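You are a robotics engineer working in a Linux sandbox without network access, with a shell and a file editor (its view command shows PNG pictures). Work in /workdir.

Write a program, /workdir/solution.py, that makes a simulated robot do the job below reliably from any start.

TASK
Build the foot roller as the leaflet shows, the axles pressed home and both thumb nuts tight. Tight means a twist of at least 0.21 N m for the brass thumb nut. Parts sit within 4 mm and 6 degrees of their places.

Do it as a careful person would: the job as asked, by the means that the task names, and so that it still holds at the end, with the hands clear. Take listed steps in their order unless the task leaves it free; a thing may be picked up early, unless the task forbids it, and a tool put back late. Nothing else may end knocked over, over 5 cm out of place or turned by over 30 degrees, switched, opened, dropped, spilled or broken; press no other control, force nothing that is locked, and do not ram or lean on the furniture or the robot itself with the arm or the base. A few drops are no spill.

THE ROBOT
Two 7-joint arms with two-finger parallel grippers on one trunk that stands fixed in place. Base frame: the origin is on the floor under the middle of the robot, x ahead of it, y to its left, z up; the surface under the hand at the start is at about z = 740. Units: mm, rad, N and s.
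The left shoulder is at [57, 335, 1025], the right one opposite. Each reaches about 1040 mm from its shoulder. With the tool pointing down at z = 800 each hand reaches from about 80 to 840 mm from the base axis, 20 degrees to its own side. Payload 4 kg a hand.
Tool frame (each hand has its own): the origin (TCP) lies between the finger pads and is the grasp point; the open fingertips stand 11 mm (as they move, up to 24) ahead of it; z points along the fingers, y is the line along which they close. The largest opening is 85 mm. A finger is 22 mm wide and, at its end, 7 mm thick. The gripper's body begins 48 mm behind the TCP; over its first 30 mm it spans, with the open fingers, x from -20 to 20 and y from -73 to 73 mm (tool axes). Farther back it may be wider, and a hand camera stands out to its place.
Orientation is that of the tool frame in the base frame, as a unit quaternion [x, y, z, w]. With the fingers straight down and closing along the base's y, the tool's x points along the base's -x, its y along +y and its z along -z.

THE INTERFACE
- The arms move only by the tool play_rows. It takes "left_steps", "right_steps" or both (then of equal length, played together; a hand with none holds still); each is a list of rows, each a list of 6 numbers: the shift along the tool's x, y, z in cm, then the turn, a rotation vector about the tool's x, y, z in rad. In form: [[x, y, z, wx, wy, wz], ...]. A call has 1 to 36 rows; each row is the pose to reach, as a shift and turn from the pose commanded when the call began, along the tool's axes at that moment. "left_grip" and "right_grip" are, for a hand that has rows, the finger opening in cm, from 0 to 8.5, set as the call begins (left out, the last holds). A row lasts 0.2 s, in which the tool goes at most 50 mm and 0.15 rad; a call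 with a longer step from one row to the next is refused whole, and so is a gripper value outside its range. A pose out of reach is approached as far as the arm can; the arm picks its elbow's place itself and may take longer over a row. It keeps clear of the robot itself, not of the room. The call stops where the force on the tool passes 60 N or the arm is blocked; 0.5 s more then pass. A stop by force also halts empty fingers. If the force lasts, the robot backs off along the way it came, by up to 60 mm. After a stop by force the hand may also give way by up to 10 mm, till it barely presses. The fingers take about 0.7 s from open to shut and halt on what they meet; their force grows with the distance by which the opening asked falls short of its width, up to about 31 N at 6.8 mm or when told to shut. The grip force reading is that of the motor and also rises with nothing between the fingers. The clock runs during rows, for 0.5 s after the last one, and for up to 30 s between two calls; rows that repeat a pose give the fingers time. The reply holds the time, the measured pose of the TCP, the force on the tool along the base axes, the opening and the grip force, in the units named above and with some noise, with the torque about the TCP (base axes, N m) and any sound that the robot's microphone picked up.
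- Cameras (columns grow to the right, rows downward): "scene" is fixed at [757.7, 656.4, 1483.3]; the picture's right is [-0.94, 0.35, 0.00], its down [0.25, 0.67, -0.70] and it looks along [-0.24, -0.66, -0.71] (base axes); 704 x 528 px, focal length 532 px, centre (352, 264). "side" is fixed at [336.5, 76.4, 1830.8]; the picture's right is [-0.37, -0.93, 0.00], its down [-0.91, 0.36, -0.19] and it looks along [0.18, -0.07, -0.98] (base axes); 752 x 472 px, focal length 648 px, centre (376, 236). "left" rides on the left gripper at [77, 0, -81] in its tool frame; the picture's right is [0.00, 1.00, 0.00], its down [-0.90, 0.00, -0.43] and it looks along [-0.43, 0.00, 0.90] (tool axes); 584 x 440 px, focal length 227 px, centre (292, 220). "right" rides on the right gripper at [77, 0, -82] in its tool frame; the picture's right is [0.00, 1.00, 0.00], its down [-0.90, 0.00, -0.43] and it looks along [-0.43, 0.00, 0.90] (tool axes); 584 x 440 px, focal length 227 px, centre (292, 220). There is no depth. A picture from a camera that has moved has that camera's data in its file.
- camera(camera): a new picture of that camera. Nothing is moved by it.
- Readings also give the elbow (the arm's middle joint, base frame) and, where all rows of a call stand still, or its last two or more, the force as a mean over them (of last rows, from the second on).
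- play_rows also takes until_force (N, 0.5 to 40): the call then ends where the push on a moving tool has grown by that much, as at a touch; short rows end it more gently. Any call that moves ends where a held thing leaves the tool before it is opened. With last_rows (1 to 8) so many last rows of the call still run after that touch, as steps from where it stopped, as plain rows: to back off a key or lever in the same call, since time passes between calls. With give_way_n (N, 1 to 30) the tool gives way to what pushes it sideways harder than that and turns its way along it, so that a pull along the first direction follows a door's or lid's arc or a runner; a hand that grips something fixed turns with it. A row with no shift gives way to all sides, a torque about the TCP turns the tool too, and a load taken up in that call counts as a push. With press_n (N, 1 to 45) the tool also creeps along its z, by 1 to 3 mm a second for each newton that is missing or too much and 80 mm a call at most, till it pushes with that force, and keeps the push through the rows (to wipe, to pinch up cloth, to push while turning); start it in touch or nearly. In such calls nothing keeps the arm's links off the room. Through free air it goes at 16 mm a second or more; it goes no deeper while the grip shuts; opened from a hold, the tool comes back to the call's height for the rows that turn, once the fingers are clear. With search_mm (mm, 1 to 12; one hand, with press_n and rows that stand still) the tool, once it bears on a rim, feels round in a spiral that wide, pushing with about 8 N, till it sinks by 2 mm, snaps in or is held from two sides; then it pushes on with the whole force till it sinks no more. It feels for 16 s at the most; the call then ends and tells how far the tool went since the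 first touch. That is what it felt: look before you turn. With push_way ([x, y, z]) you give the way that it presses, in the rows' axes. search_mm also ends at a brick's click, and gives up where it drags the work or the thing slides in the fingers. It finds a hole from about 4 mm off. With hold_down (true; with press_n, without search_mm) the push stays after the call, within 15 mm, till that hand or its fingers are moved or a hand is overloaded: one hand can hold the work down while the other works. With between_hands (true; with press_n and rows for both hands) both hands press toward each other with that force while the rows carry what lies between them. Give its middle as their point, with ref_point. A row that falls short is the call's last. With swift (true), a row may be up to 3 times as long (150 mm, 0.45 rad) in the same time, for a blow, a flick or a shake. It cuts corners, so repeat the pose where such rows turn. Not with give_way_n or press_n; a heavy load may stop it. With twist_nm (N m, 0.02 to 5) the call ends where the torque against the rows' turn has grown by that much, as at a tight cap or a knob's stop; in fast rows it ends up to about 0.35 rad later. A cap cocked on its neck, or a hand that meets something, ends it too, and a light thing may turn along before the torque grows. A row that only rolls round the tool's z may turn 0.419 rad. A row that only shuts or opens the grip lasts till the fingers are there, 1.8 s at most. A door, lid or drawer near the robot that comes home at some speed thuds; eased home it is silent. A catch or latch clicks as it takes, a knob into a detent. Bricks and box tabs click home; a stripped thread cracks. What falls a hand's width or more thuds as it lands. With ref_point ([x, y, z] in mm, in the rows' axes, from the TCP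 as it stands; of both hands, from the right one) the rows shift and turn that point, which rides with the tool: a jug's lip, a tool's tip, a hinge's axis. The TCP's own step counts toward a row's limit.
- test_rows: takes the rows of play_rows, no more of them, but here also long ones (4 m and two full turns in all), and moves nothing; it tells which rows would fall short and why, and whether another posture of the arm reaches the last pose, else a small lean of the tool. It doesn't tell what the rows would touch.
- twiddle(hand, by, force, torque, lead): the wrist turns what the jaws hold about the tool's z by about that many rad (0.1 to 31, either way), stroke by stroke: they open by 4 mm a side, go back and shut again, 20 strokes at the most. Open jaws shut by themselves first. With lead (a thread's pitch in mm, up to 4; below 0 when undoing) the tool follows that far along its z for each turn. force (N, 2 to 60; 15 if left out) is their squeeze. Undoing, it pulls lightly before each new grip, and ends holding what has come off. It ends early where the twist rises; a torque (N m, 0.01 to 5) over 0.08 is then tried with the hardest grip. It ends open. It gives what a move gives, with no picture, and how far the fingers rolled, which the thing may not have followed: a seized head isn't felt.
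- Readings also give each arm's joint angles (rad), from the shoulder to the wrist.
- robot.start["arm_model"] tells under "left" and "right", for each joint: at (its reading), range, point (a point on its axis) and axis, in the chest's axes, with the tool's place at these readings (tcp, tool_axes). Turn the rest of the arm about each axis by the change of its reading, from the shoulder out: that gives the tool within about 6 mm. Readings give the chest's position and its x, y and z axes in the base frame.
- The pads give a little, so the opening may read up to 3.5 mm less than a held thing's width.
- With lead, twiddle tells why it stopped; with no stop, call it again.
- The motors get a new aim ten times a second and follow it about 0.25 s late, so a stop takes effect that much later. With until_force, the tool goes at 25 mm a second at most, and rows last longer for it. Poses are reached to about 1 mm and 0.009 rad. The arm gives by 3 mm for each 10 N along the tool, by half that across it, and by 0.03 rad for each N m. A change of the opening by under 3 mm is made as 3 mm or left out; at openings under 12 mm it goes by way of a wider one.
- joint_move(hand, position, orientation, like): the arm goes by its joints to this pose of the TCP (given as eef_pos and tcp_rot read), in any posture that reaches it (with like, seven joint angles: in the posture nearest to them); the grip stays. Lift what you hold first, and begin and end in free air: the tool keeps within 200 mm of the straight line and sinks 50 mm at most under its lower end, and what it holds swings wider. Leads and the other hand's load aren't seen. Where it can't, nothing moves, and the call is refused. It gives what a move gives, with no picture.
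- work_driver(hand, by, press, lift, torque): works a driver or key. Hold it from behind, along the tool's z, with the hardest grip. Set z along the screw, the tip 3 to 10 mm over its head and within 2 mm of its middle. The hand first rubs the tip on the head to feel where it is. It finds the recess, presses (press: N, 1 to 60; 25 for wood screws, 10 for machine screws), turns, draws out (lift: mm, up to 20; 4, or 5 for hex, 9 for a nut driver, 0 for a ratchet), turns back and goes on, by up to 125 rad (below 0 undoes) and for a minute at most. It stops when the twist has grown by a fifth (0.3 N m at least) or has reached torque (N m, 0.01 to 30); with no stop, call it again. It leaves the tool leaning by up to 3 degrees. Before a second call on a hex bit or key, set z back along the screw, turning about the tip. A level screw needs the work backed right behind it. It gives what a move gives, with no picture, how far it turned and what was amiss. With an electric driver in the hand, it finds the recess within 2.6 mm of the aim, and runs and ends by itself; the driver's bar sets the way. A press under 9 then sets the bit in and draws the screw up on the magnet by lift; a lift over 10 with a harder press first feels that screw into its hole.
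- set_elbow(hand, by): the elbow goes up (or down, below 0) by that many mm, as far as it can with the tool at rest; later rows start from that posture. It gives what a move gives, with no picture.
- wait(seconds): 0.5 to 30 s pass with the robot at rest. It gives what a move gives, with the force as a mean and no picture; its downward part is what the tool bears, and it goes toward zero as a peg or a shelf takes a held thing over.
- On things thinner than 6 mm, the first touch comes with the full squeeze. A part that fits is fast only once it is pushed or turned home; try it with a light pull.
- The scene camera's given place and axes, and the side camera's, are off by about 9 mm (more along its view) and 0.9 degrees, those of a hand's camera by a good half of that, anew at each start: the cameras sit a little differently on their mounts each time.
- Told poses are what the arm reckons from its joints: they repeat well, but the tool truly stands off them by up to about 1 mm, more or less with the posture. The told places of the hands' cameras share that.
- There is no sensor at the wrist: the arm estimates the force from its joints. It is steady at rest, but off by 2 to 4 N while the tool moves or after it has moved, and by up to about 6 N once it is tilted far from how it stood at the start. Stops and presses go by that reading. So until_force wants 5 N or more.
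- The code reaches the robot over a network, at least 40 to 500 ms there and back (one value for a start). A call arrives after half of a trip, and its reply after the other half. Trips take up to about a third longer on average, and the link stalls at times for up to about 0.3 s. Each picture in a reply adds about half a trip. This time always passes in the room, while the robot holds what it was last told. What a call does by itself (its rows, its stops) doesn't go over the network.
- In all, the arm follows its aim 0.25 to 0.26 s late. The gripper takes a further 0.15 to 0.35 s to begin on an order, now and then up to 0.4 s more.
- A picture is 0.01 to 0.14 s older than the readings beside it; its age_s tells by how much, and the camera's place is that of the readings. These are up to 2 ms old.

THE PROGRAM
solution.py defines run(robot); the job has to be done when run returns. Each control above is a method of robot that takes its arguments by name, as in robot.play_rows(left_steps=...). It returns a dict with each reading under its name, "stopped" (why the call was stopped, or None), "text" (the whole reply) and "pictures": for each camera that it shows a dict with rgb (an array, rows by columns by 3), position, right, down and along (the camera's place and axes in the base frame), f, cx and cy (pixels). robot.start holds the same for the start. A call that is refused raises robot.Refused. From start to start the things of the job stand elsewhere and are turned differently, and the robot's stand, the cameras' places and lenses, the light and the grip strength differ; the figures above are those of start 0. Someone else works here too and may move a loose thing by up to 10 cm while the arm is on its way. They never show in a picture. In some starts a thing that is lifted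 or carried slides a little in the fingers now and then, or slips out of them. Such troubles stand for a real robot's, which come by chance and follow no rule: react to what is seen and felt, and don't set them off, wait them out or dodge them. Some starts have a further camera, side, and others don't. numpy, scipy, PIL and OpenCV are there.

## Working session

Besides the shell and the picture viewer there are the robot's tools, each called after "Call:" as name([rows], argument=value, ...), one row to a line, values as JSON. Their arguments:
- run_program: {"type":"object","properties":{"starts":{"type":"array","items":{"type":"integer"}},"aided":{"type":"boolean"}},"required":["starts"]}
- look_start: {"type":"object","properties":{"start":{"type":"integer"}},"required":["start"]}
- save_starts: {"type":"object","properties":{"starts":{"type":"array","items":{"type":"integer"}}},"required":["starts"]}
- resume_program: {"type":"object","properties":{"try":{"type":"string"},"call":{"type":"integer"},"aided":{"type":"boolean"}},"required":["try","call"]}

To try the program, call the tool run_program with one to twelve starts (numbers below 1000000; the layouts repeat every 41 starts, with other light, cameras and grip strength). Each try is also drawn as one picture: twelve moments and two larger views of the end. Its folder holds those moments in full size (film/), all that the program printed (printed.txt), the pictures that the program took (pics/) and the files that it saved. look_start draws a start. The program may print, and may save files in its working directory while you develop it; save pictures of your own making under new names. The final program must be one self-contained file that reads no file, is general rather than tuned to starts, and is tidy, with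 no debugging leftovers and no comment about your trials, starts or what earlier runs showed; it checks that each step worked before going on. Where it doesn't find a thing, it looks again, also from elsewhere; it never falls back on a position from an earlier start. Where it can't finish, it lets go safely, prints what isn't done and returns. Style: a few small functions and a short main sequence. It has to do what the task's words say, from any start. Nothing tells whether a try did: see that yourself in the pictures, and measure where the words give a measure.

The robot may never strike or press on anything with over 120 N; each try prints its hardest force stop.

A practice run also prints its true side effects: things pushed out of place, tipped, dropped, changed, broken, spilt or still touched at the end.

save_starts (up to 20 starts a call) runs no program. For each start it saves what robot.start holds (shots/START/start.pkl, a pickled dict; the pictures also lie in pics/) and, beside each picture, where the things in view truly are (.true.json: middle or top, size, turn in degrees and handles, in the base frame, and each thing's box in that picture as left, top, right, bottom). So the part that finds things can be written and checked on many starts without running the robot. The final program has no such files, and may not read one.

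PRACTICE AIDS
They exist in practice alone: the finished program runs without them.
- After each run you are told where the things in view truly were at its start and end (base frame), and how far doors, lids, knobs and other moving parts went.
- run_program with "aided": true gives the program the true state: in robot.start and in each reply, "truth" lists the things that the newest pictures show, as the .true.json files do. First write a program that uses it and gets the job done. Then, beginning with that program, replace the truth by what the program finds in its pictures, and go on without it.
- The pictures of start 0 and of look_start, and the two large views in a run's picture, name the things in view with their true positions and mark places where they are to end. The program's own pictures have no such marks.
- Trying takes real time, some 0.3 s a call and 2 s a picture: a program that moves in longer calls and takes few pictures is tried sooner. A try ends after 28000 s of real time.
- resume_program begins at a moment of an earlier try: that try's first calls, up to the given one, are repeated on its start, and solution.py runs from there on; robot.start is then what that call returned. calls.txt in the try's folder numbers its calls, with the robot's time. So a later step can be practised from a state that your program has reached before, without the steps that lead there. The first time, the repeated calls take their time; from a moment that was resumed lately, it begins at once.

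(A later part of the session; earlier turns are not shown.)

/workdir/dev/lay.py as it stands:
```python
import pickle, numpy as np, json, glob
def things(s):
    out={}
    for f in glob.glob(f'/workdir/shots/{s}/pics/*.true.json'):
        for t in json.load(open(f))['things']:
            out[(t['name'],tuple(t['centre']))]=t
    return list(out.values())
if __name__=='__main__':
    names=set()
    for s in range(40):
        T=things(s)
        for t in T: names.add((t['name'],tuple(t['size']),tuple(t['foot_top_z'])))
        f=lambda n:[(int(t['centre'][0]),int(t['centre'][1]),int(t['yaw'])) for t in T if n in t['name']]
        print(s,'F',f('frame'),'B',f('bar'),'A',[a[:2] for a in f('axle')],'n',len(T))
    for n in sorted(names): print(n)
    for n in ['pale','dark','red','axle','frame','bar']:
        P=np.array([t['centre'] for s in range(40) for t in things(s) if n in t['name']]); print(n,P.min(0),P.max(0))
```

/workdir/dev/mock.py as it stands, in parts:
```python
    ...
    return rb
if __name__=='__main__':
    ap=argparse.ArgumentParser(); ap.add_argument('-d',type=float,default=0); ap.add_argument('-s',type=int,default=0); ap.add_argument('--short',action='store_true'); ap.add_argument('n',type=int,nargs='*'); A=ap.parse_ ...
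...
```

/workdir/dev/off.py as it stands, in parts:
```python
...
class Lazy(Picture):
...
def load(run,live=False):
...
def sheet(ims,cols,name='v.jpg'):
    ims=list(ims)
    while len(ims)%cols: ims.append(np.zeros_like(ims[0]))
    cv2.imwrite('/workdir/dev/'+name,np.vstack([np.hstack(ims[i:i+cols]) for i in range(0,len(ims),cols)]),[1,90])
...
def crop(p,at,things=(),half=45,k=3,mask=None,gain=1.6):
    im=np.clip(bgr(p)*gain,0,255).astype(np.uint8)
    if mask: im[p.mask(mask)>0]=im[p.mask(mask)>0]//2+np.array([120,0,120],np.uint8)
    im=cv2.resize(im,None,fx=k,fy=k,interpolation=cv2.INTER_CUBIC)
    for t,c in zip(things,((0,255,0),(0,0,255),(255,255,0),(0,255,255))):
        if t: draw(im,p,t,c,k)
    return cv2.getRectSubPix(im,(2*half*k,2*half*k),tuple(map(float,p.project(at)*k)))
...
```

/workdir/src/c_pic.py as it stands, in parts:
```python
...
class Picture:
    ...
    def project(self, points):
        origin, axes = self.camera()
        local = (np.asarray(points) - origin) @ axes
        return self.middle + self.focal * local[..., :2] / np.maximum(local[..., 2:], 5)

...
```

View /workdir/runs/026_start45/film.png

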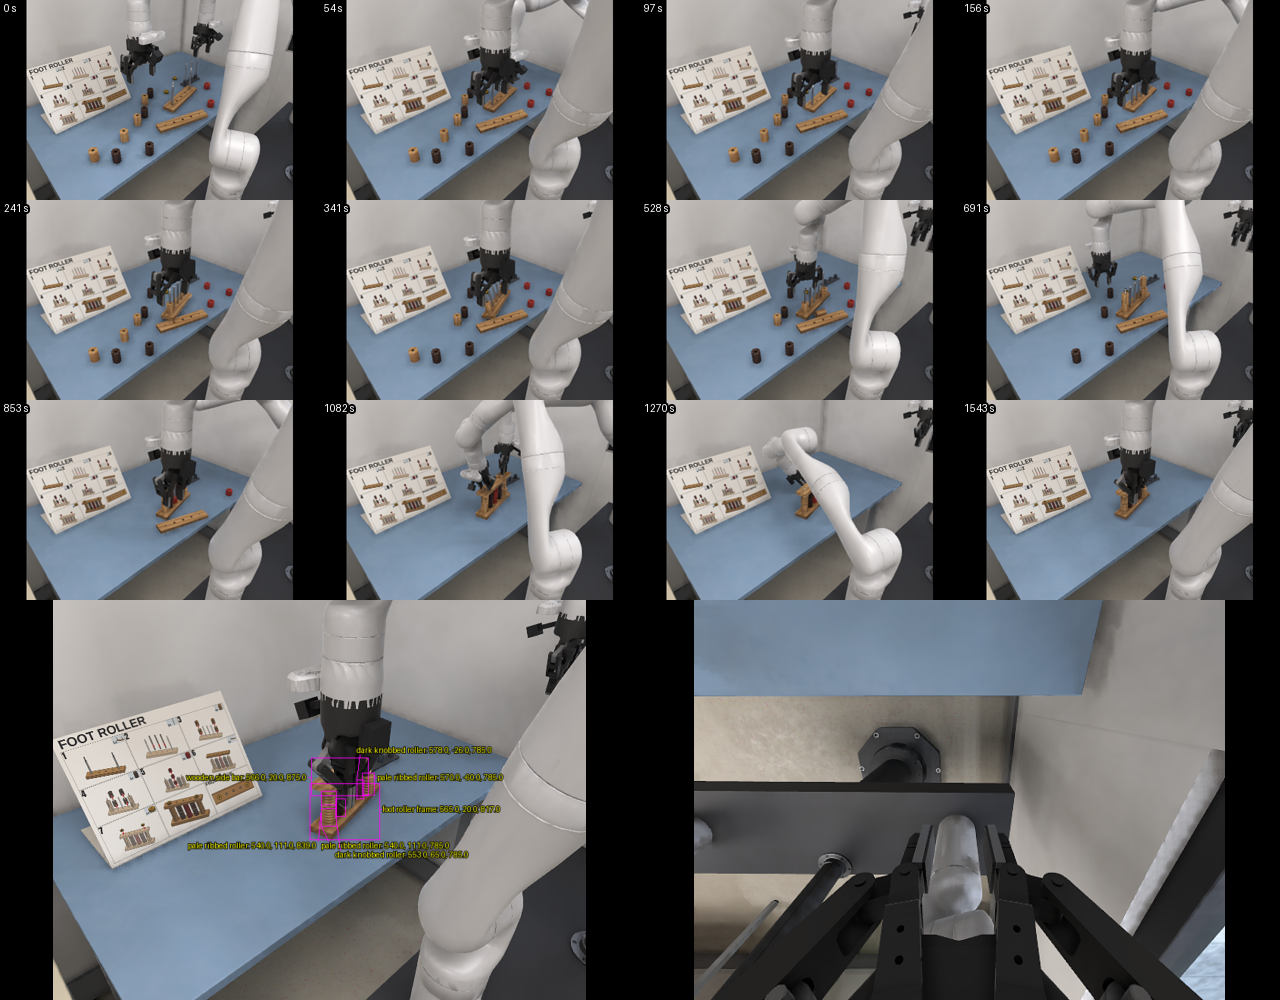

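```bash
cd /workdir && ls -la --time-style=full-iso runs/026_start*/film.png runs/026_start*/solution.py solution.py; ls runs/026_start45/pics | head -8; cat runs/026_start45/pics/$(ls runs/026_start45/pics | grep json | sed -n 20p); echo; awk '{printf "%s:%s%s ", $1,$2,substr($4,1,1)}' runs/026_start45/calls.txt | cut -c1-5200; ls --time-style=full-iso -l runs/026_start4*/pics/*.png | awk '{print $7,$9}' | awk 'NR%60==1'
```

```text
-rw-r--r-- 1 agent agent 1239554 1970-01-01 00:00:00.000000000 +0000 runs/026_start40/film.png
-rw-r--r-- 1 agent agent   91662 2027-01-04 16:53:39.390872430 +0000 runs/026_start40/solution.py
-rw-r--r-- 1 agent agent 1369205 1970-01-01 00:00:00.000000000 +0000 runs/026_start41/film.png
-rw-r--r-- 1 agent agent   91662 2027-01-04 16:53:39.283198453 +0000 runs/026_start41/solution.py
-rw-r--r-- 1 agent agent 1255003 1970-01-01 00:00:00.000000000 +0000 runs/026_start45/film.png
-rw-r--r-- 1 agent agent   91662 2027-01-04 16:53:39.622088235 +0000 runs/026_start45/solution.py
-rw-r--r-- 1 agent agent 1280265 1970-01-01 00:00:00.000000000 +0000 runs/026_start48/film.png
-rw-r--r-- 1 agent agent   91662 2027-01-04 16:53:40.192963673 +0000 runs/026_start48/solution.py
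-rw-r--r-- 1 agent agent   91662 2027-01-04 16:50:11.200909161 +0000 solution.py
000_left.json
000_left.png
000_right.json
000_right.png
000_scene.json
000_scene.png
000_side.json
000_side.png
{"position": [426.2, 165.0, 1027.2], "right": [0.9878, 0.156, -0.0033], "down": [0.1424, -0.8931, 0.4268], "along": [0.0637, -0.422, -0.9044], "f": 226.7, "cx": 292.0, "cy": 220.0, "age_s": 0.047}
1:1.2p 2:5.8p 3:7.0p 4:11.6p 5:13.0p 6:13.2c 7:15.2p 8:15.3c 9:17.7p 10:17.9c 11:19.7p 12:19.9c 13:22.1p 14:23.7s 15:25.1p 16:26.1p 17:26.2c 18:28.3p 19:28.4c 20:30.8p 21:30.9c 22:32.8p 23:32.9c 24:40.4p 25:41.6p 26:41.7c 27:46.2p 28:46.4c 29:48.2p 30:49.9s 31:50.0c 32:54.4p 33:56.6s 34:56.7c 35:61.8p 36:63.0p 37:67.8p 38:69.2p 39:70.4p 40:70.5c 41:75.0p 42:77.2s 43:77.3c 44:79.1p 45:79.2c 46:83.8p 47:84.0c 48:92.0p 49:95.2p 50:97.2s 51:100.0p 52:101.0p 53:101.1c 54:102.7p 55:106.1p 56:107.3p 57:107.4c 58:108.5p 59:110.9p 60:111.9p 61:112.0c 62:112.9p 63:115.1p 64:117.1p 65:119.2p 66:123.0p 67:124.6p 68:126.5p 69:127.3p 70:129.3p 71:130.3p 72:130.4c 73:132.0p 74:135.4p 75:136.7p 76:136.7c 77:137.9p 78:140.5p 79:141.9p 80:142.0c 81:142.9p 82:145.1p 83:146.9p 84:148.9p 85:152.7p 86:154.4p 87:155.8p 88:156.6p 89:158.8p 90:158.9c 91:160.5p 92:163.9p 93:165.3p 94:165.5c 95:166.6p 96:169.8p 97:170.9p 98:171.0c 99:171.9p 100:174.1p 101:175.9p 102:177.9p 103:181.7p 104:183.4p 105:185.6p 106:186.4p 107:189.3p 108:192.3p 109:193.4p 110:193.4c 111:195.1p 112:195.2c 113:197.6p 114:199.5p 115:199.6c 116:200.7p 117:202.9p 118:203.0c 119:203.9p 120:206.2p 121:208.0p 122:211.8p 123:212.8p 124:215.4p 125:216.5p 126:216.6c 127:218.6p 128:218.7c 129:221.0p 130:221.1c 131:223.0p 132:223.1c 133:225.9p 134:227.6p 135:228.7p 136:228.8c 137:230.8p 138:230.9c 139:233.3p 140:233.5c 141:235.3p 142:235.4c 143:241.4p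 144:244.2p 145:246.0p 146:246.1c 147:247.7p 148:247.8c 149:249.0p 150:249.1c 151:251.3p 152:251.4c 153:253.1p 154:253.2c 155:254.6p 156:254.7c 157:256.1p 158:258.1p 159:261.1p 160:262.2p 161:263.2p 162:263.3c 163:265.1p 164:265.3c 165:267.1p 166:267.2c 167:268.5p 168:272.3p 169:275.3p 170:276.3p 171:277.3p 172:277.4c 173:279.1p 174:279.2c 175:280.6p 176:280.8c 177:284.2p 178:285.2p 179:285.5c 180:287.2p 181:287.3c 182:289.6p 183:291.5p 184:291.6c 185:292.8p 186:296.0p 187:296.1c 188:297.0p 189:299.2p 190:301.1p 191:323.3p 192:325.3p 193:326.5p 194:327.6p 195:327.8c 196:329.0p 197:332.0p 198:332.2c 199:334.2p 200:334.3c 201:336.4p 202:336.5c 203:338.4p 204:338.5c 205:340.6p 206:342.8p 207:343.8p 208:343.9c 209:346.1p 210:346.4c 211:348.4p 212:348.6c 213:350.4p 214:350.5c 215:356.7p 216:357.7p 217:357.8c 218:359.3p 219:359.4c 220:361.1p 221:361.2c 222:362.1p 223:365.5p 224:368.1p 225:369.1p 226:369.2c 227:370.7p 228:370.8c 229:372.1p 230:372.2c 231:375.4p 232:376.4p 233:376.5c 234:378.1p 235:378.2c 236:380.2p 237:381.4p 238:381.5c 239:383.1p 240:383.2c 241:385.5p 242:387.3p 243:387.4c 244:388.5p 245:392.5p 246:393.6p 247:393.6c 248:395.1p 249:397.3p 250:399.1p 251:402.9p 252:404.0p 253:407.2p 254:410.0p 255:413.5p 256:414.7p 257:416.1p 258:420.3p 259:420.4c 260:422.5p 261:422.6c 262:424.9p 263:425.0c 264:426.9p 265:427.1c 266:430.0p 267:432.2p 268:433.2p 269:433.3c 270:435.4p 271:435.5c 272:438.5p 273:438.6c 274:440.5p 275:440.6c 276:447.0p 277:448.1p 278:448.2c 279:449.9p 280:449.9c 281:452.2p 282:453.6p 283:453.7c 284:455.6p 285:457.5p 286:457.6c 287:459.7p 288:462.1p 289:463.9p 290:467.9p 291:469.1p 292:470.3p 293:470.4c 294:471.7p 295:474.7p 296:474.8c 297:476.9p 298:476.9c 299:479.2p 300:479.4c 301:481.2p 302:481.3c 303:483.7p 304:485.6p 305:486.7p 306:486.8c 307:488.8p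 308:489.8p 309:489.9c 310:492.2p 311:492.3c 312:494.2p 313:494.3c 314:500.5p 315:503.3p 316:504.3p 317:504.4c 318:506.1p 319:506.2c 320:507.9p 321:507.9c 322:508.9p 323:511.5p 324:513.8s 325:517.2p 326:518.2p 327:518.3c 328:520.2p 329:520.3c 330:521.8p 331:521.9c 332:524.3p 333:524.4c 334:526.7p 335:526.8c 336:528.0p 337:528.1c 338:530.6p 339:531.6p 340:531.8c 341:533.5p 342:533.6c 343:535.9p 344:537.8p 345:537.9c 346:539.2p 347:541.1p 348:541.2c 349:542.1p 350:544.3p 351:546.1p 352:550.1p 353:551.4p 354:552.4p 355:552.5c 356:553.8p 357:556.2p 358:561.0p 359:562.2p 360:563.3p 361:563.4c 362:565.0p 363:565.2c 364:568.1p 365:569.8p 366:571.2p 367:572.6p 368:575.6p 369:579.1p 370:580.5p 371:582.8p 372:587.4p 373:587.5c 374:589.5p 375:589.6c 376:592.5p 377:592.6c 378:595.2p 379:595.3c 380:597.6p 381:599.0p 382:600.0p 383:600.1c 384:602.4p 385:602.5c 386:605.3p 387:606.3p 388:606.4c 389:609.0p 390:609.1c 391:615.2p 392:617.3s 393:619.5p 394:620.5p 395:620.6c 396:621.9p 397:622.0c 398:623.6p 399:623.7c 400:625.4p 401:628.2p 402:632.2p 403:633.2p 404:633.3c 405:635.1p 406:635.2c 407:637.9p 408:639.8p 409:642.0p 410:646.8p 411:648.4p 412:650.5s 413:653.5p 414:657.8p 415:659.0p 416:660.8p 417:665.2p 418:665.4c 419:667.1p 420:667.2c 421:669.5p 422:671.2p 423:671.3c 424:672.4p 425:674.9p 426:675.0c 427:676.2p 428:678.4p 429:680.2p 430:684.2p 431:685.6p 432:686.9p 433:687.0c 434:691.0p 435:692.0p 436:693.0p 437:693.1c 438:694.8p 439:694.9c 440:697.2p 441:699.1p 442:699.2c 443:701.1p 444:704.2p 445:704.3c 446:705.2p 447:707.4p 448:709.2p 449:714.1p 450:715.3p 451:717.2p 452:717.3c 453:722.6p 454:723.7p 455:725.4s 456:725.5c 457:727.2p 458:727.3c 459:729.6p 460:731.4p 461:731.5c 462:732.7p 463:736.9p 464:737.9p 465:738.9p 466:739.0c 467:739.9p 468:742.2p 469:744.1p 470:747.5p 471:748.7p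 472:750.7p 473:750.8c 474:755.3p 475:756.3p 476:756.4c 477:758.2p 478:758.3c 479:760.6p 480:762.5p 481:762.7c 482:763.9p 483:766.9p 484:767.9p 485:768.0c 486:768.9p 487:771.1p 488:
00:00:00.000000000 runs/026_start40/pics/000_left.png
00:00:00.000000000 runs/026_start40/pics/241_right.png
00:00:00.000000000 runs/026_start40/pics/482_right.png
00:00:00.000000000 runs/026_start41/pics/027_right.png
00:00:00.000000000 runs/026_start41/pics/296_left.png
00:00:00.000000000 runs/026_start45/pics/072_right.png
00:00:00.000000000 runs/026_start45/pics/305_left.png
00:00:00.000000000 runs/026_start45/pics/516_left.png
00:00:00.000000000 runs/026_start45/pics/778_left.png
00:00:00.000000000 runs/026_start48/pics/232_left.png
00:00:00.000000000 runs/026_start48/pics/446_right.png
```

```bash
cd /workdir && stat -c '%n %y | %z' runs/026_start4*/film.png runs/026_start4*/printed.txt runs/026_start4*; cd runs/026_start45/pics; ls *.png | tr '\n' ' '; cat /workdir/dev/off.py; cat /workdir/dev/pv.py
```

```text
runs/026_start40/film.png 1970-01-01 00:00:00.000000000 +0000 | 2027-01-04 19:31:48.981504528 +0000
runs/026_start41/film.png 1970-01-01 00:00:00.000000000 +0000 | 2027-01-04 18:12:21.597303447 +0000
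runs/026_start45/film.png 1970-01-01 00:00:00.000000000 +0000 | 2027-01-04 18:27:58.589342968 +0000
runs/026_start48/film.png 1970-01-01 00:00:00.000000000 +0000 | 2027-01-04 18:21:45.569327235 +0000
runs/026_start40/printed.txt 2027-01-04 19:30:37.937501531 +0000 | 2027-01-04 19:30:37.937501531 +0000
runs/026_start41/printed.txt 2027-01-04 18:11:38.513301630 +0000 | 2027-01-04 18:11:38.513301630 +0000
runs/026_start45/printed.txt 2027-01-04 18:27:09.829340911 +0000 | 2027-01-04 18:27:09.829340911 +0000
runs/026_start48/printed.txt 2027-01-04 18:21:00.705800898 +0000 | 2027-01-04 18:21:00.705800898 +0000
runs/026_start40 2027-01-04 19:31:49.261504539 +0000 | 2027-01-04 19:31:49.261504539 +0000
runs/026_start41 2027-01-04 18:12:21.761303454 +0000 | 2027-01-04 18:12:21.761303454 +0000
runs/026_start45 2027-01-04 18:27:58.805342977 +0000 | 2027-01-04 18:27:58.805342977 +0000
runs/026_start48 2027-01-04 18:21:45.749327242 +0000 | 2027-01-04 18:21:45.749327242 +0000
000_left.png 000_right.png 000_scene.png 000_side.png 008_left.png 010_left.png 013_left.png 015_left.png 021_right.png 023_right.png 026_right.png 028_right.png 032_right.png 035_right.png 038_right.png 042_right.png 050_left.png 054_left.png 056_left.png 059_left.png 067_right.png 072_right.png 077_right.png 091_right.png 095_right.png 100_right.png 112_right.png 117_right.png 121_right.png 136_left.png 138_left.png 141_left.png 144_left.png 154_left.png 156_left.png 158_left.png 160_left.png 165_right.png 167_right.png 169_right.png 171_right.png 176_left.png 178_left.png 180_left.png 182_left.png 184_left.png 187_left.png 193_right.png 195_right.png 197_right.png 204_left.png 206_left.png 208_left.png 212_left.png 214_left.png 217_left.png 220_left.png 230_left.png 233_left.png 235_left.png 237_left.png 239_left.png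 244_right.png 246_right.png 248_right.png 250_right.png 253_right.png 256_right.png 258_right.png 263_left.png 265_left.png 267_left.png 270_left.png 272_left.png 276_left.png 278_left.png 281_left.png 285_left.png 298_left.png 300_left.png 303_left.png 305_left.png 309_right.png 311_right.png 313_right.png 315_right.png 319_right.png 321_right.png 324_right.png 327_right.png 334_right.png 338_right.png 340_right.png 342_right.png 344_right.png 348_left.png 351_left.png 353_left.png 355_left.png 360_right.png 362_right.png 364_right.png 370_left.png 372_left.png 374_left.png 376_left.png 378_left.png 381_left.png 384_left.png 386_left.png 389_left.png 392_left.png 399_left.png 406_right.png 408_right.png 419_right.png 421_right.png 423_right.png 425_right.png 429_left.png 431_left.png 434_left.png 436_left.png 442_right.png 444_right.png 446_right.png 451_left.png 453_left.png 466_left.png 468_left.png 471_left.png 474_left.png 481_left.png 486_left.png 488_left.png 491_left.png 494_left.png 501_left.png 505_left.png 507_left.png 511_left.png 516_left.png 523_left.png 526_left.png 528_left.png 531_left.png 535_left.png 543_left.png 546_left.png 548_left.png 551_left.png 554_left.png 561_left.png 565_left.png 567_left.png 570_left.png 573_left.png 580_left.png 585_right.png 587_right.png 590_right.png 593_right.png 601_right.png 604_right.png 606_right.png 609_right.png 612_right.png 619_right.png 622_right.png 624_right.png 626_right.png 628_right.png 631_right.png 634_right.png 637_right.png 645_right.png 647_right.png 650_right.png 659_right.png 661_right.png 665_right.png 668_right.png 673_right.png 676_right.png 679_right.png 706_right.png 708_right.png 710_right.png 712_right.png 716_left.png 719_left.png 721_left.png 723_left.png 728_right.png 747_right.png 755_left.png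 758_left.png 761_left.png 770_left.png 772_left.png 775_left.png 778_left.png 784_left.png 787_left.png 790_left.png 817_left.png """offline helpers: load the sources and a run's pictures"""
import sys,glob,pickle,json,os,re
sys.path.insert(0,'/workdir/dev')
exec(''.join(open(f).read() for f in sorted(glob.glob('/workdir/src/*.py'))),globals())
from lay import things as truth_of
np.set_printoptions(precision=2,suppress=True,linewidth=200)
class Lazy(Picture):
    @cached_property
    def rgb(s): return np.asarray(cv2.imread(s.file)[:,:,::-1],np.float32)
    def free(s):
        for k in ('rgb','tints','bare'): s.__dict__.pop(k,None)
        s.masks={}
def load(run,live=False):
    run=glob.glob(f'/workdir/runs/{run}')[0]
    rec=pickle.load(open(run+'/rec.pkl','rb'))
    files=[f for f in sorted(glob.glob(run+'/pics/*.png'),key=lambda f:int(os.path.basename(f).split('_')[0])) if not os.path.basename(f).startswith('000') and ('left' in f or 'right' in f)]
    files=files[len(files)-len(rec):]
    mounts={'left':np.zeros(6),'right':np.zeros(6)}; out=[]
    for i,(r,f) in enumerate(zip(rec,files)):
        shot=dict(r['shot'],rgb=0)
        p=Lazy(shot,mounts[r['side']],r['tcp'],r['axes'],r['opening']); del p.rgb; p.file=f; p.side=r['side']; p.tag=r['tag']; p.truth=r['truth']; p.index=i; p.rec=r; out.append(p)
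        if live: mounts[r['side']][:]=r['mount']
    return out,mounts
def bgr(p): return np.ascontiguousarray(p.rgb[:,:,::-1].astype(np.uint8))
def sheet(ims,cols,name='v.jpg'):
    ims=list(ims)
    while len(ims)%cols: ims.append(np.zeros_like(ims[0]))
    cv2.imwrite('/workdir/dev/'+name,np.vstack([np.hstack(ims[i:i+cols]) for i in range(0,len(ims),cols)]),[1,90])
COL={'table':(120,60,0),'grey':(130,130,130),'paper':(255,255,255),'wood':(90,180,255),'red':(0,0,255),'dark':(140,0,140),'brass':(0,255,0)}
def classes(p):
    o=np.zeros(p.rgb.shape,np.uint8)
    for k,c in COL.items(): o[p.mask(k)>0]=c
    o[p.open_view<.5]//=3
    return o
def calibrated(s):
    """survey pictures of run 007 with calibrated mounts (cached)"""
    P,m=load(f'007_start{s}'); f=f'/workdir/dev/cal{s}.pkl'
    if not os.path.exists(f):
        B=find_boards(P[:4]+P[10:14],['frame','bar'])
        for side,o in (('left',0),('right',10)):
            b=min(B,key=lambda b:flat(b.at-SHOULDER[side])); c=Thing(b.kind,b.at,b.yaw)
            fit_board(c,P[o:o+10],m[side],reaches=(16,10,6,3,2,2))
        pickle.dump(m,open(f,'wb'))
        P,m=load(f'007_start{s}')
    for k,v in pickle.load(open(f,'rb')).items(): m[k][:]=v
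    return P
def ray(p,px):
    og,ax=p.camera(); d=ax@np.r_[(np.array(px,float)-p.middle)/p.focal,1]; return og,d/np.linalg.norm(d)
def meet(*rays):
    A=sum(np.eye(3)-np.outer(d,d) for o,d in rays); return np.linalg.solve(A,sum((np.eye(3)-np.outer(d,d))@o for o,d in rays))
def draw(im,p,t,col=(0,255,0),k=1):
    h=cv2.convexHull(((p.project(t.corners())+.5)*k-.5).astype(np.float32)*16).astype(np.int32); cv2.polylines(im,[h],True,col,1,cv2.LINE_AA,4)
def crop(p,at,things=(),half=45,k=3,mask=None,gain=1.6):
    im=np.clip(bgr(p)*gain,0,255).astype(np.uint8)
    if mask: im[p.mask(mask)>0]=im[p.mask(mask)>0]//2+np.array([120,0,120],np.uint8)
    im=cv2.resize(im,None,fx=k,fy=k,interpolation=cv2.INTER_CUBIC)
    for t,c in zip(things,((0,255,0),(0,0,255),(255,255,0),(0,255,255))):
        if t: draw(im,p,t,c,k)
    return cv2.getRectSubPix(im,(2*half*k,2*half*k),tuple(map(float,p.project(at)*k)))
NAME={'foot roller frame':'frame','wooden side bar':'bar','pale ribbed roller':'pale','dark knobbed roller':'dark','red fluted roller':'red','brass thumb nut':'nut','steel axle':'axle'}
def groups(P):
    G=[];i=0
    while i<len(P):
        tag=P[i].tag.split('/')
        n=8 if tag[1]=='overlook' else 3 if tag[1]=='inspect' else 1
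        if n>1: G.append(P[i:i+n])
        i+=n
    return G
def true_things(g):
    out=[]
    for t in {(t['name'],*np.round(np.array(t['centre'])/6)):t for p in g for t in p.truth}.values():
        k=NAME[t['name']]; c=t['centre']
        th=Thing(k,[*c[:2],TABLE if k=='frame' else c[2]-SIZE[k][2]/2],np.radians(t['yaw']))
        if k=='frame': th.parts=[Thing('post',[s*PITCH,0,0]) for s in(-2,2)]
        if t['tilt']>45: th.size=on_side(k); th.at[2]=c[2]-th.size[2]/2
        th.raw=t
        if all(o.kind!=k or np.linalg.norm(o.at-th.at)>8 for o in out): out.append(th)
    return out
"""pv.py RUN x,y,z half idx... : crops round a point"""
import sys; sys.path.insert(0,'/workdir/dev')
from off import *
ims=[]
for spec in sys.argv[2:]:
    run,at,half,idx=spec.split(':'); P,m=load(run,True); at=np.array(eval(at),float); half=int(half)
    for i in eval(idx+','):
        im=cv2.resize(crop(P[i],at,half=half,gain=1.5),(300,300)); cv2.putText(im,f'{run[-2:]}#{i}',(2,14),0,.5,(0,255,255)); ims.append(im)
sheet(ims,int(sys.argv[1]))
```

```bash
cd /workdir && cat > dev/cl.py <<'EOF'
"""cl.py COLS RUN:x,y,z:half:from-to|n,n,n ... : crops of a clean run's pictures round a point"""
import sys; sys.path.insert(0,'/workdir/dev')
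from off import *
def load_clean(run,mounts=None):
    run=glob.glob(f'/workdir/runs/{run}')[0]; out={}
    mounts=mounts or {'left':np.zeros(6),'right':np.zeros(6)}
    for f in sorted(glob.glob(run+'/pics/*.png')):
        n,side=os.path.basename(f)[:-4].split('_')
        if n=='000': continue
        j=json.load(open(f[:-4]+'.json')); C=np.array([j['right'],j['down'],j['along']]).T
        T=np.array([[0,1,0],[-.9028,0,-.43],[-.43,0,.9028]]).T
        axes=C@T.T; tcp=np.array(j['position'])-axes@[77,0,-81.5]
        p=Lazy(dict(j,rgb=0),mounts[side],tcp,axes,85); del p.rgb; p.file=f; p.side=side; p.index=int(n); out[int(n)]=p
    return dict(sorted(out.items())),mounts
if __name__=='__main__':
    ims=[]
    for spec in sys.argv[2:]:
        run,at,half,idx=spec.split(':'); P,m=load_clean(run); at=np.array(eval(at),float); half=int(half)
        ids=[i for i in P if int(idx.split('-')[0])<=i<=int(idx.split('-')[1])] if '-' in idx else eval(idx+',')
        for i in ids:
            d=np.linalg.norm(P[i].told_origin-at); h=int(half*227/d); u=P[i].project(at)
            if not(0<u[0]<584 and 0<u[1]<440): continue
            im=cv2.resize(crop(P[i],at,half=h,gain=1.3),(240,240)); cv2.putText(im,f'{run[-2:]}#{i}{P[i].side[0]}',(2,14),0,.5,(0,255,255)); ims.append(im)
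    sheet(ims,int(sys.argv[1]))
EOF
python3 dev/cl.py 7 '026_start45:585,-80,790:130:121-300'
```

```text
(no output)
```

View /workdir/dev/v.jpg

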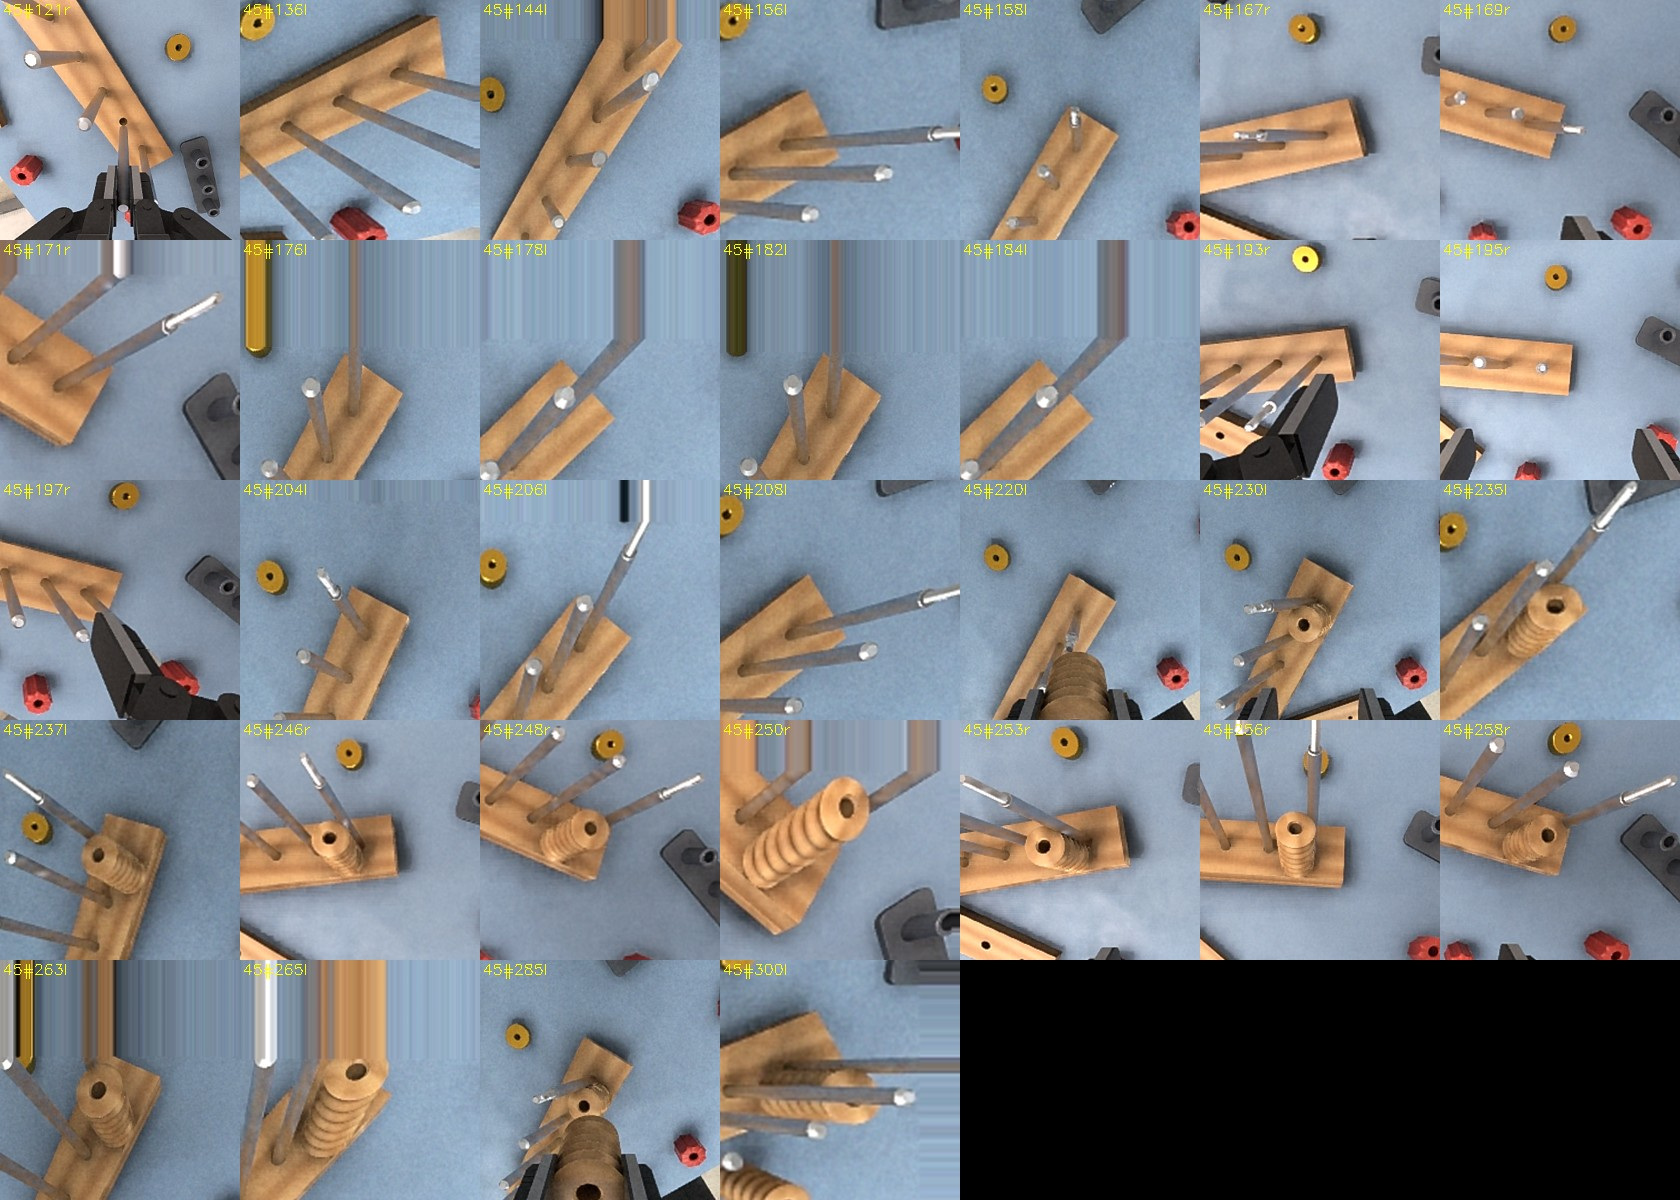

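```bash
cd /workdir && python3 - <<'EOF'
import cv2,numpy as np
d='runs/026_start45/pics/'
ims=[cv2.imread(d+f'{n}_left.png') for n in ('208','212','214','217','220','230')]
ims=[np.clip(i*1.3,0,255).astype(np.uint8) for i in ims]
cv2.imwrite('dev/v.jpg',np.vstack([np.hstack(ims[:3]),np.hstack(ims[3:])]))
EOF
for n in 212 214 217 220 230; do cat runs/026_start45/pics/${n}_left.json; echo; done
```

```text
{"position": [597.8, 367.5, 1015.9], "right": [0.0605, -0.9981, 0.0031], "down": [-0.9011, -0.0533, 0.4303], "along": [-0.4293, -0.0289, -0.9027], "f": 226.7, "cx": 292.0, "cy": 220.0, "age_s": 0.015}
{"position": [597.8, 367.5, 911.2], "right": [0.0608, -0.9981, -0.009], "down": [-0.9012, -0.0588, 0.4294], "along": [-0.429, -0.018, -0.9031], "f": 226.7, "cx": 292.0, "cy": 220.0, "age_s": 0.015}
{"position": [598.5, 366.3, 876.8], "right": [0.0609, -0.9981, 0.0037], "down": [-0.9014, -0.0534, 0.4296], "along": [-0.4286, -0.0294, -0.9031], "f": 226.7, "cx": 292.0, "cy": 220.0, "age_s": 0.02}
{"position": [627.2, -112.6, 1051.4], "right": [-0.6207, -0.784, 0.0048], "down": [-0.7066, 0.562, 0.43], "along": [-0.3398, 0.2635, -0.9029], "f": 226.7, "cx": 292.0, "cy": 220.0, "age_s": 0.042}
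{"position": [622.6, -111.0, 1039.3], "right": [-0.6153, -0.7882, 0.0049], "down": [-0.7106, 0.5574, 0.4294], "along": [-0.3412, 0.2607, -0.9032], "f": 226.7, "cx": 292.0, "cy": 220.0, "age_s": 0.045}
```

View /workdir/dev/v.jpg

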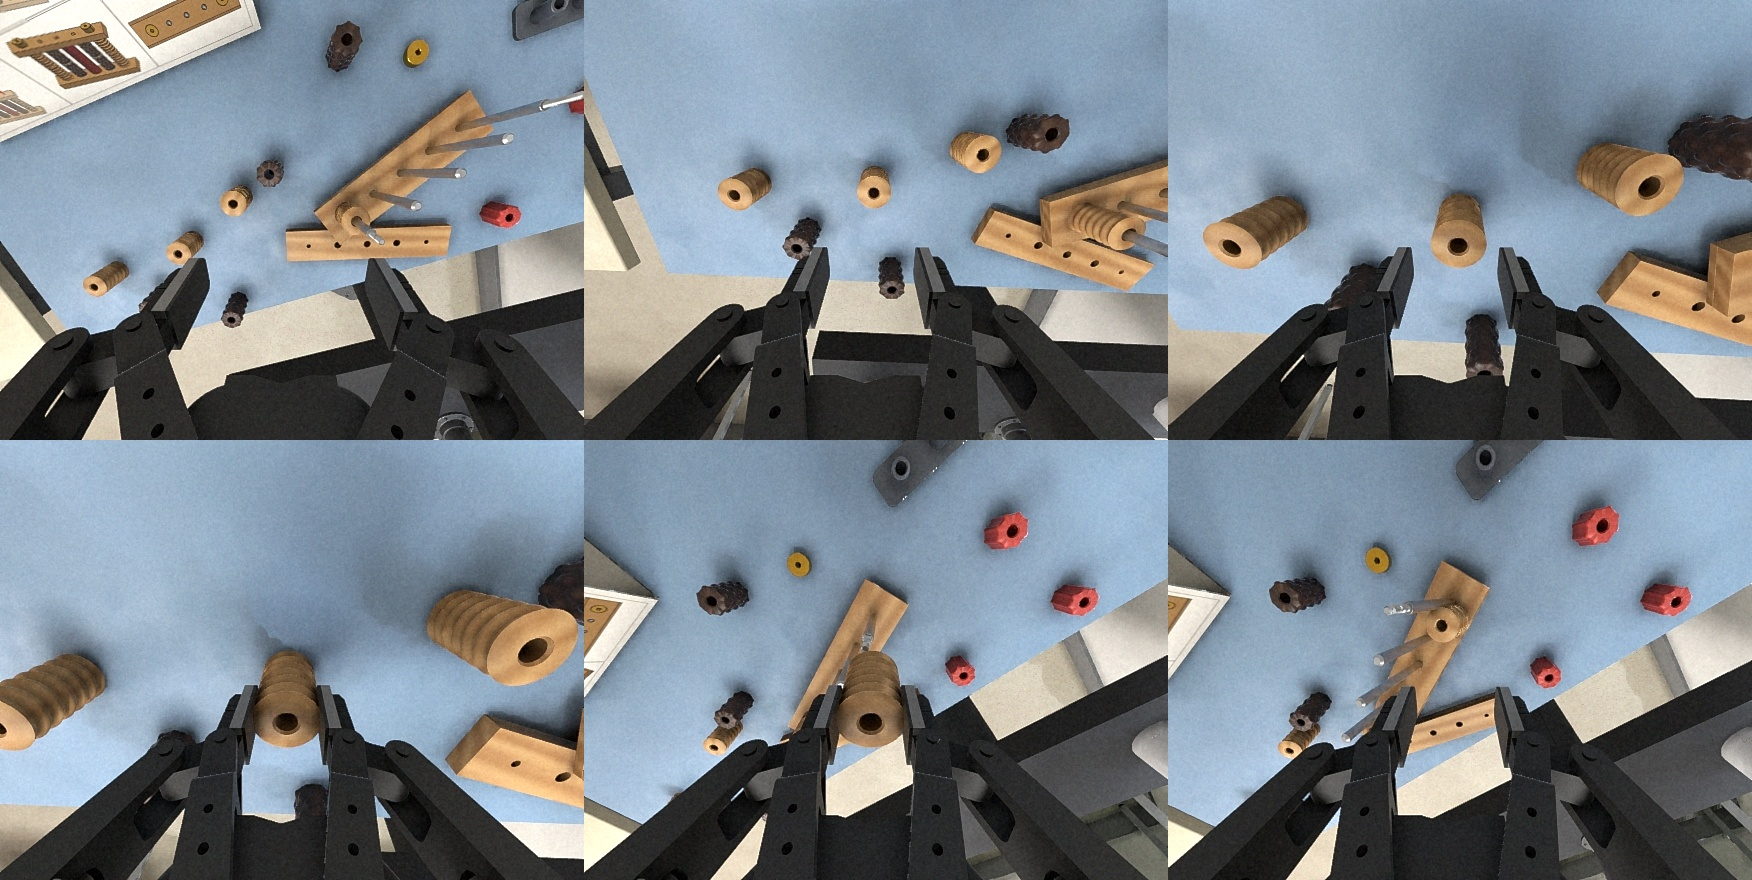

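```bash
cd /workdir && python3 - <<'EOF'
import cv2,numpy as np,glob
d='runs/026_start45/pics/'
ims=[cv2.imread(glob.glob(d+f'{n}_*.png')[0]) for n in ('121','136','138','141','144','154','156','158','169')]
ims=[np.clip(i*1.3,0,255).astype(np.uint8) for i in ims]
cv2.imwrite('dev/v.jpg',np.vstack([np.hstack(ims[:3]),np.hstack(ims[3:6]),np.hstack(ims[6:])]))
EOF
```

```text
(no output)
```

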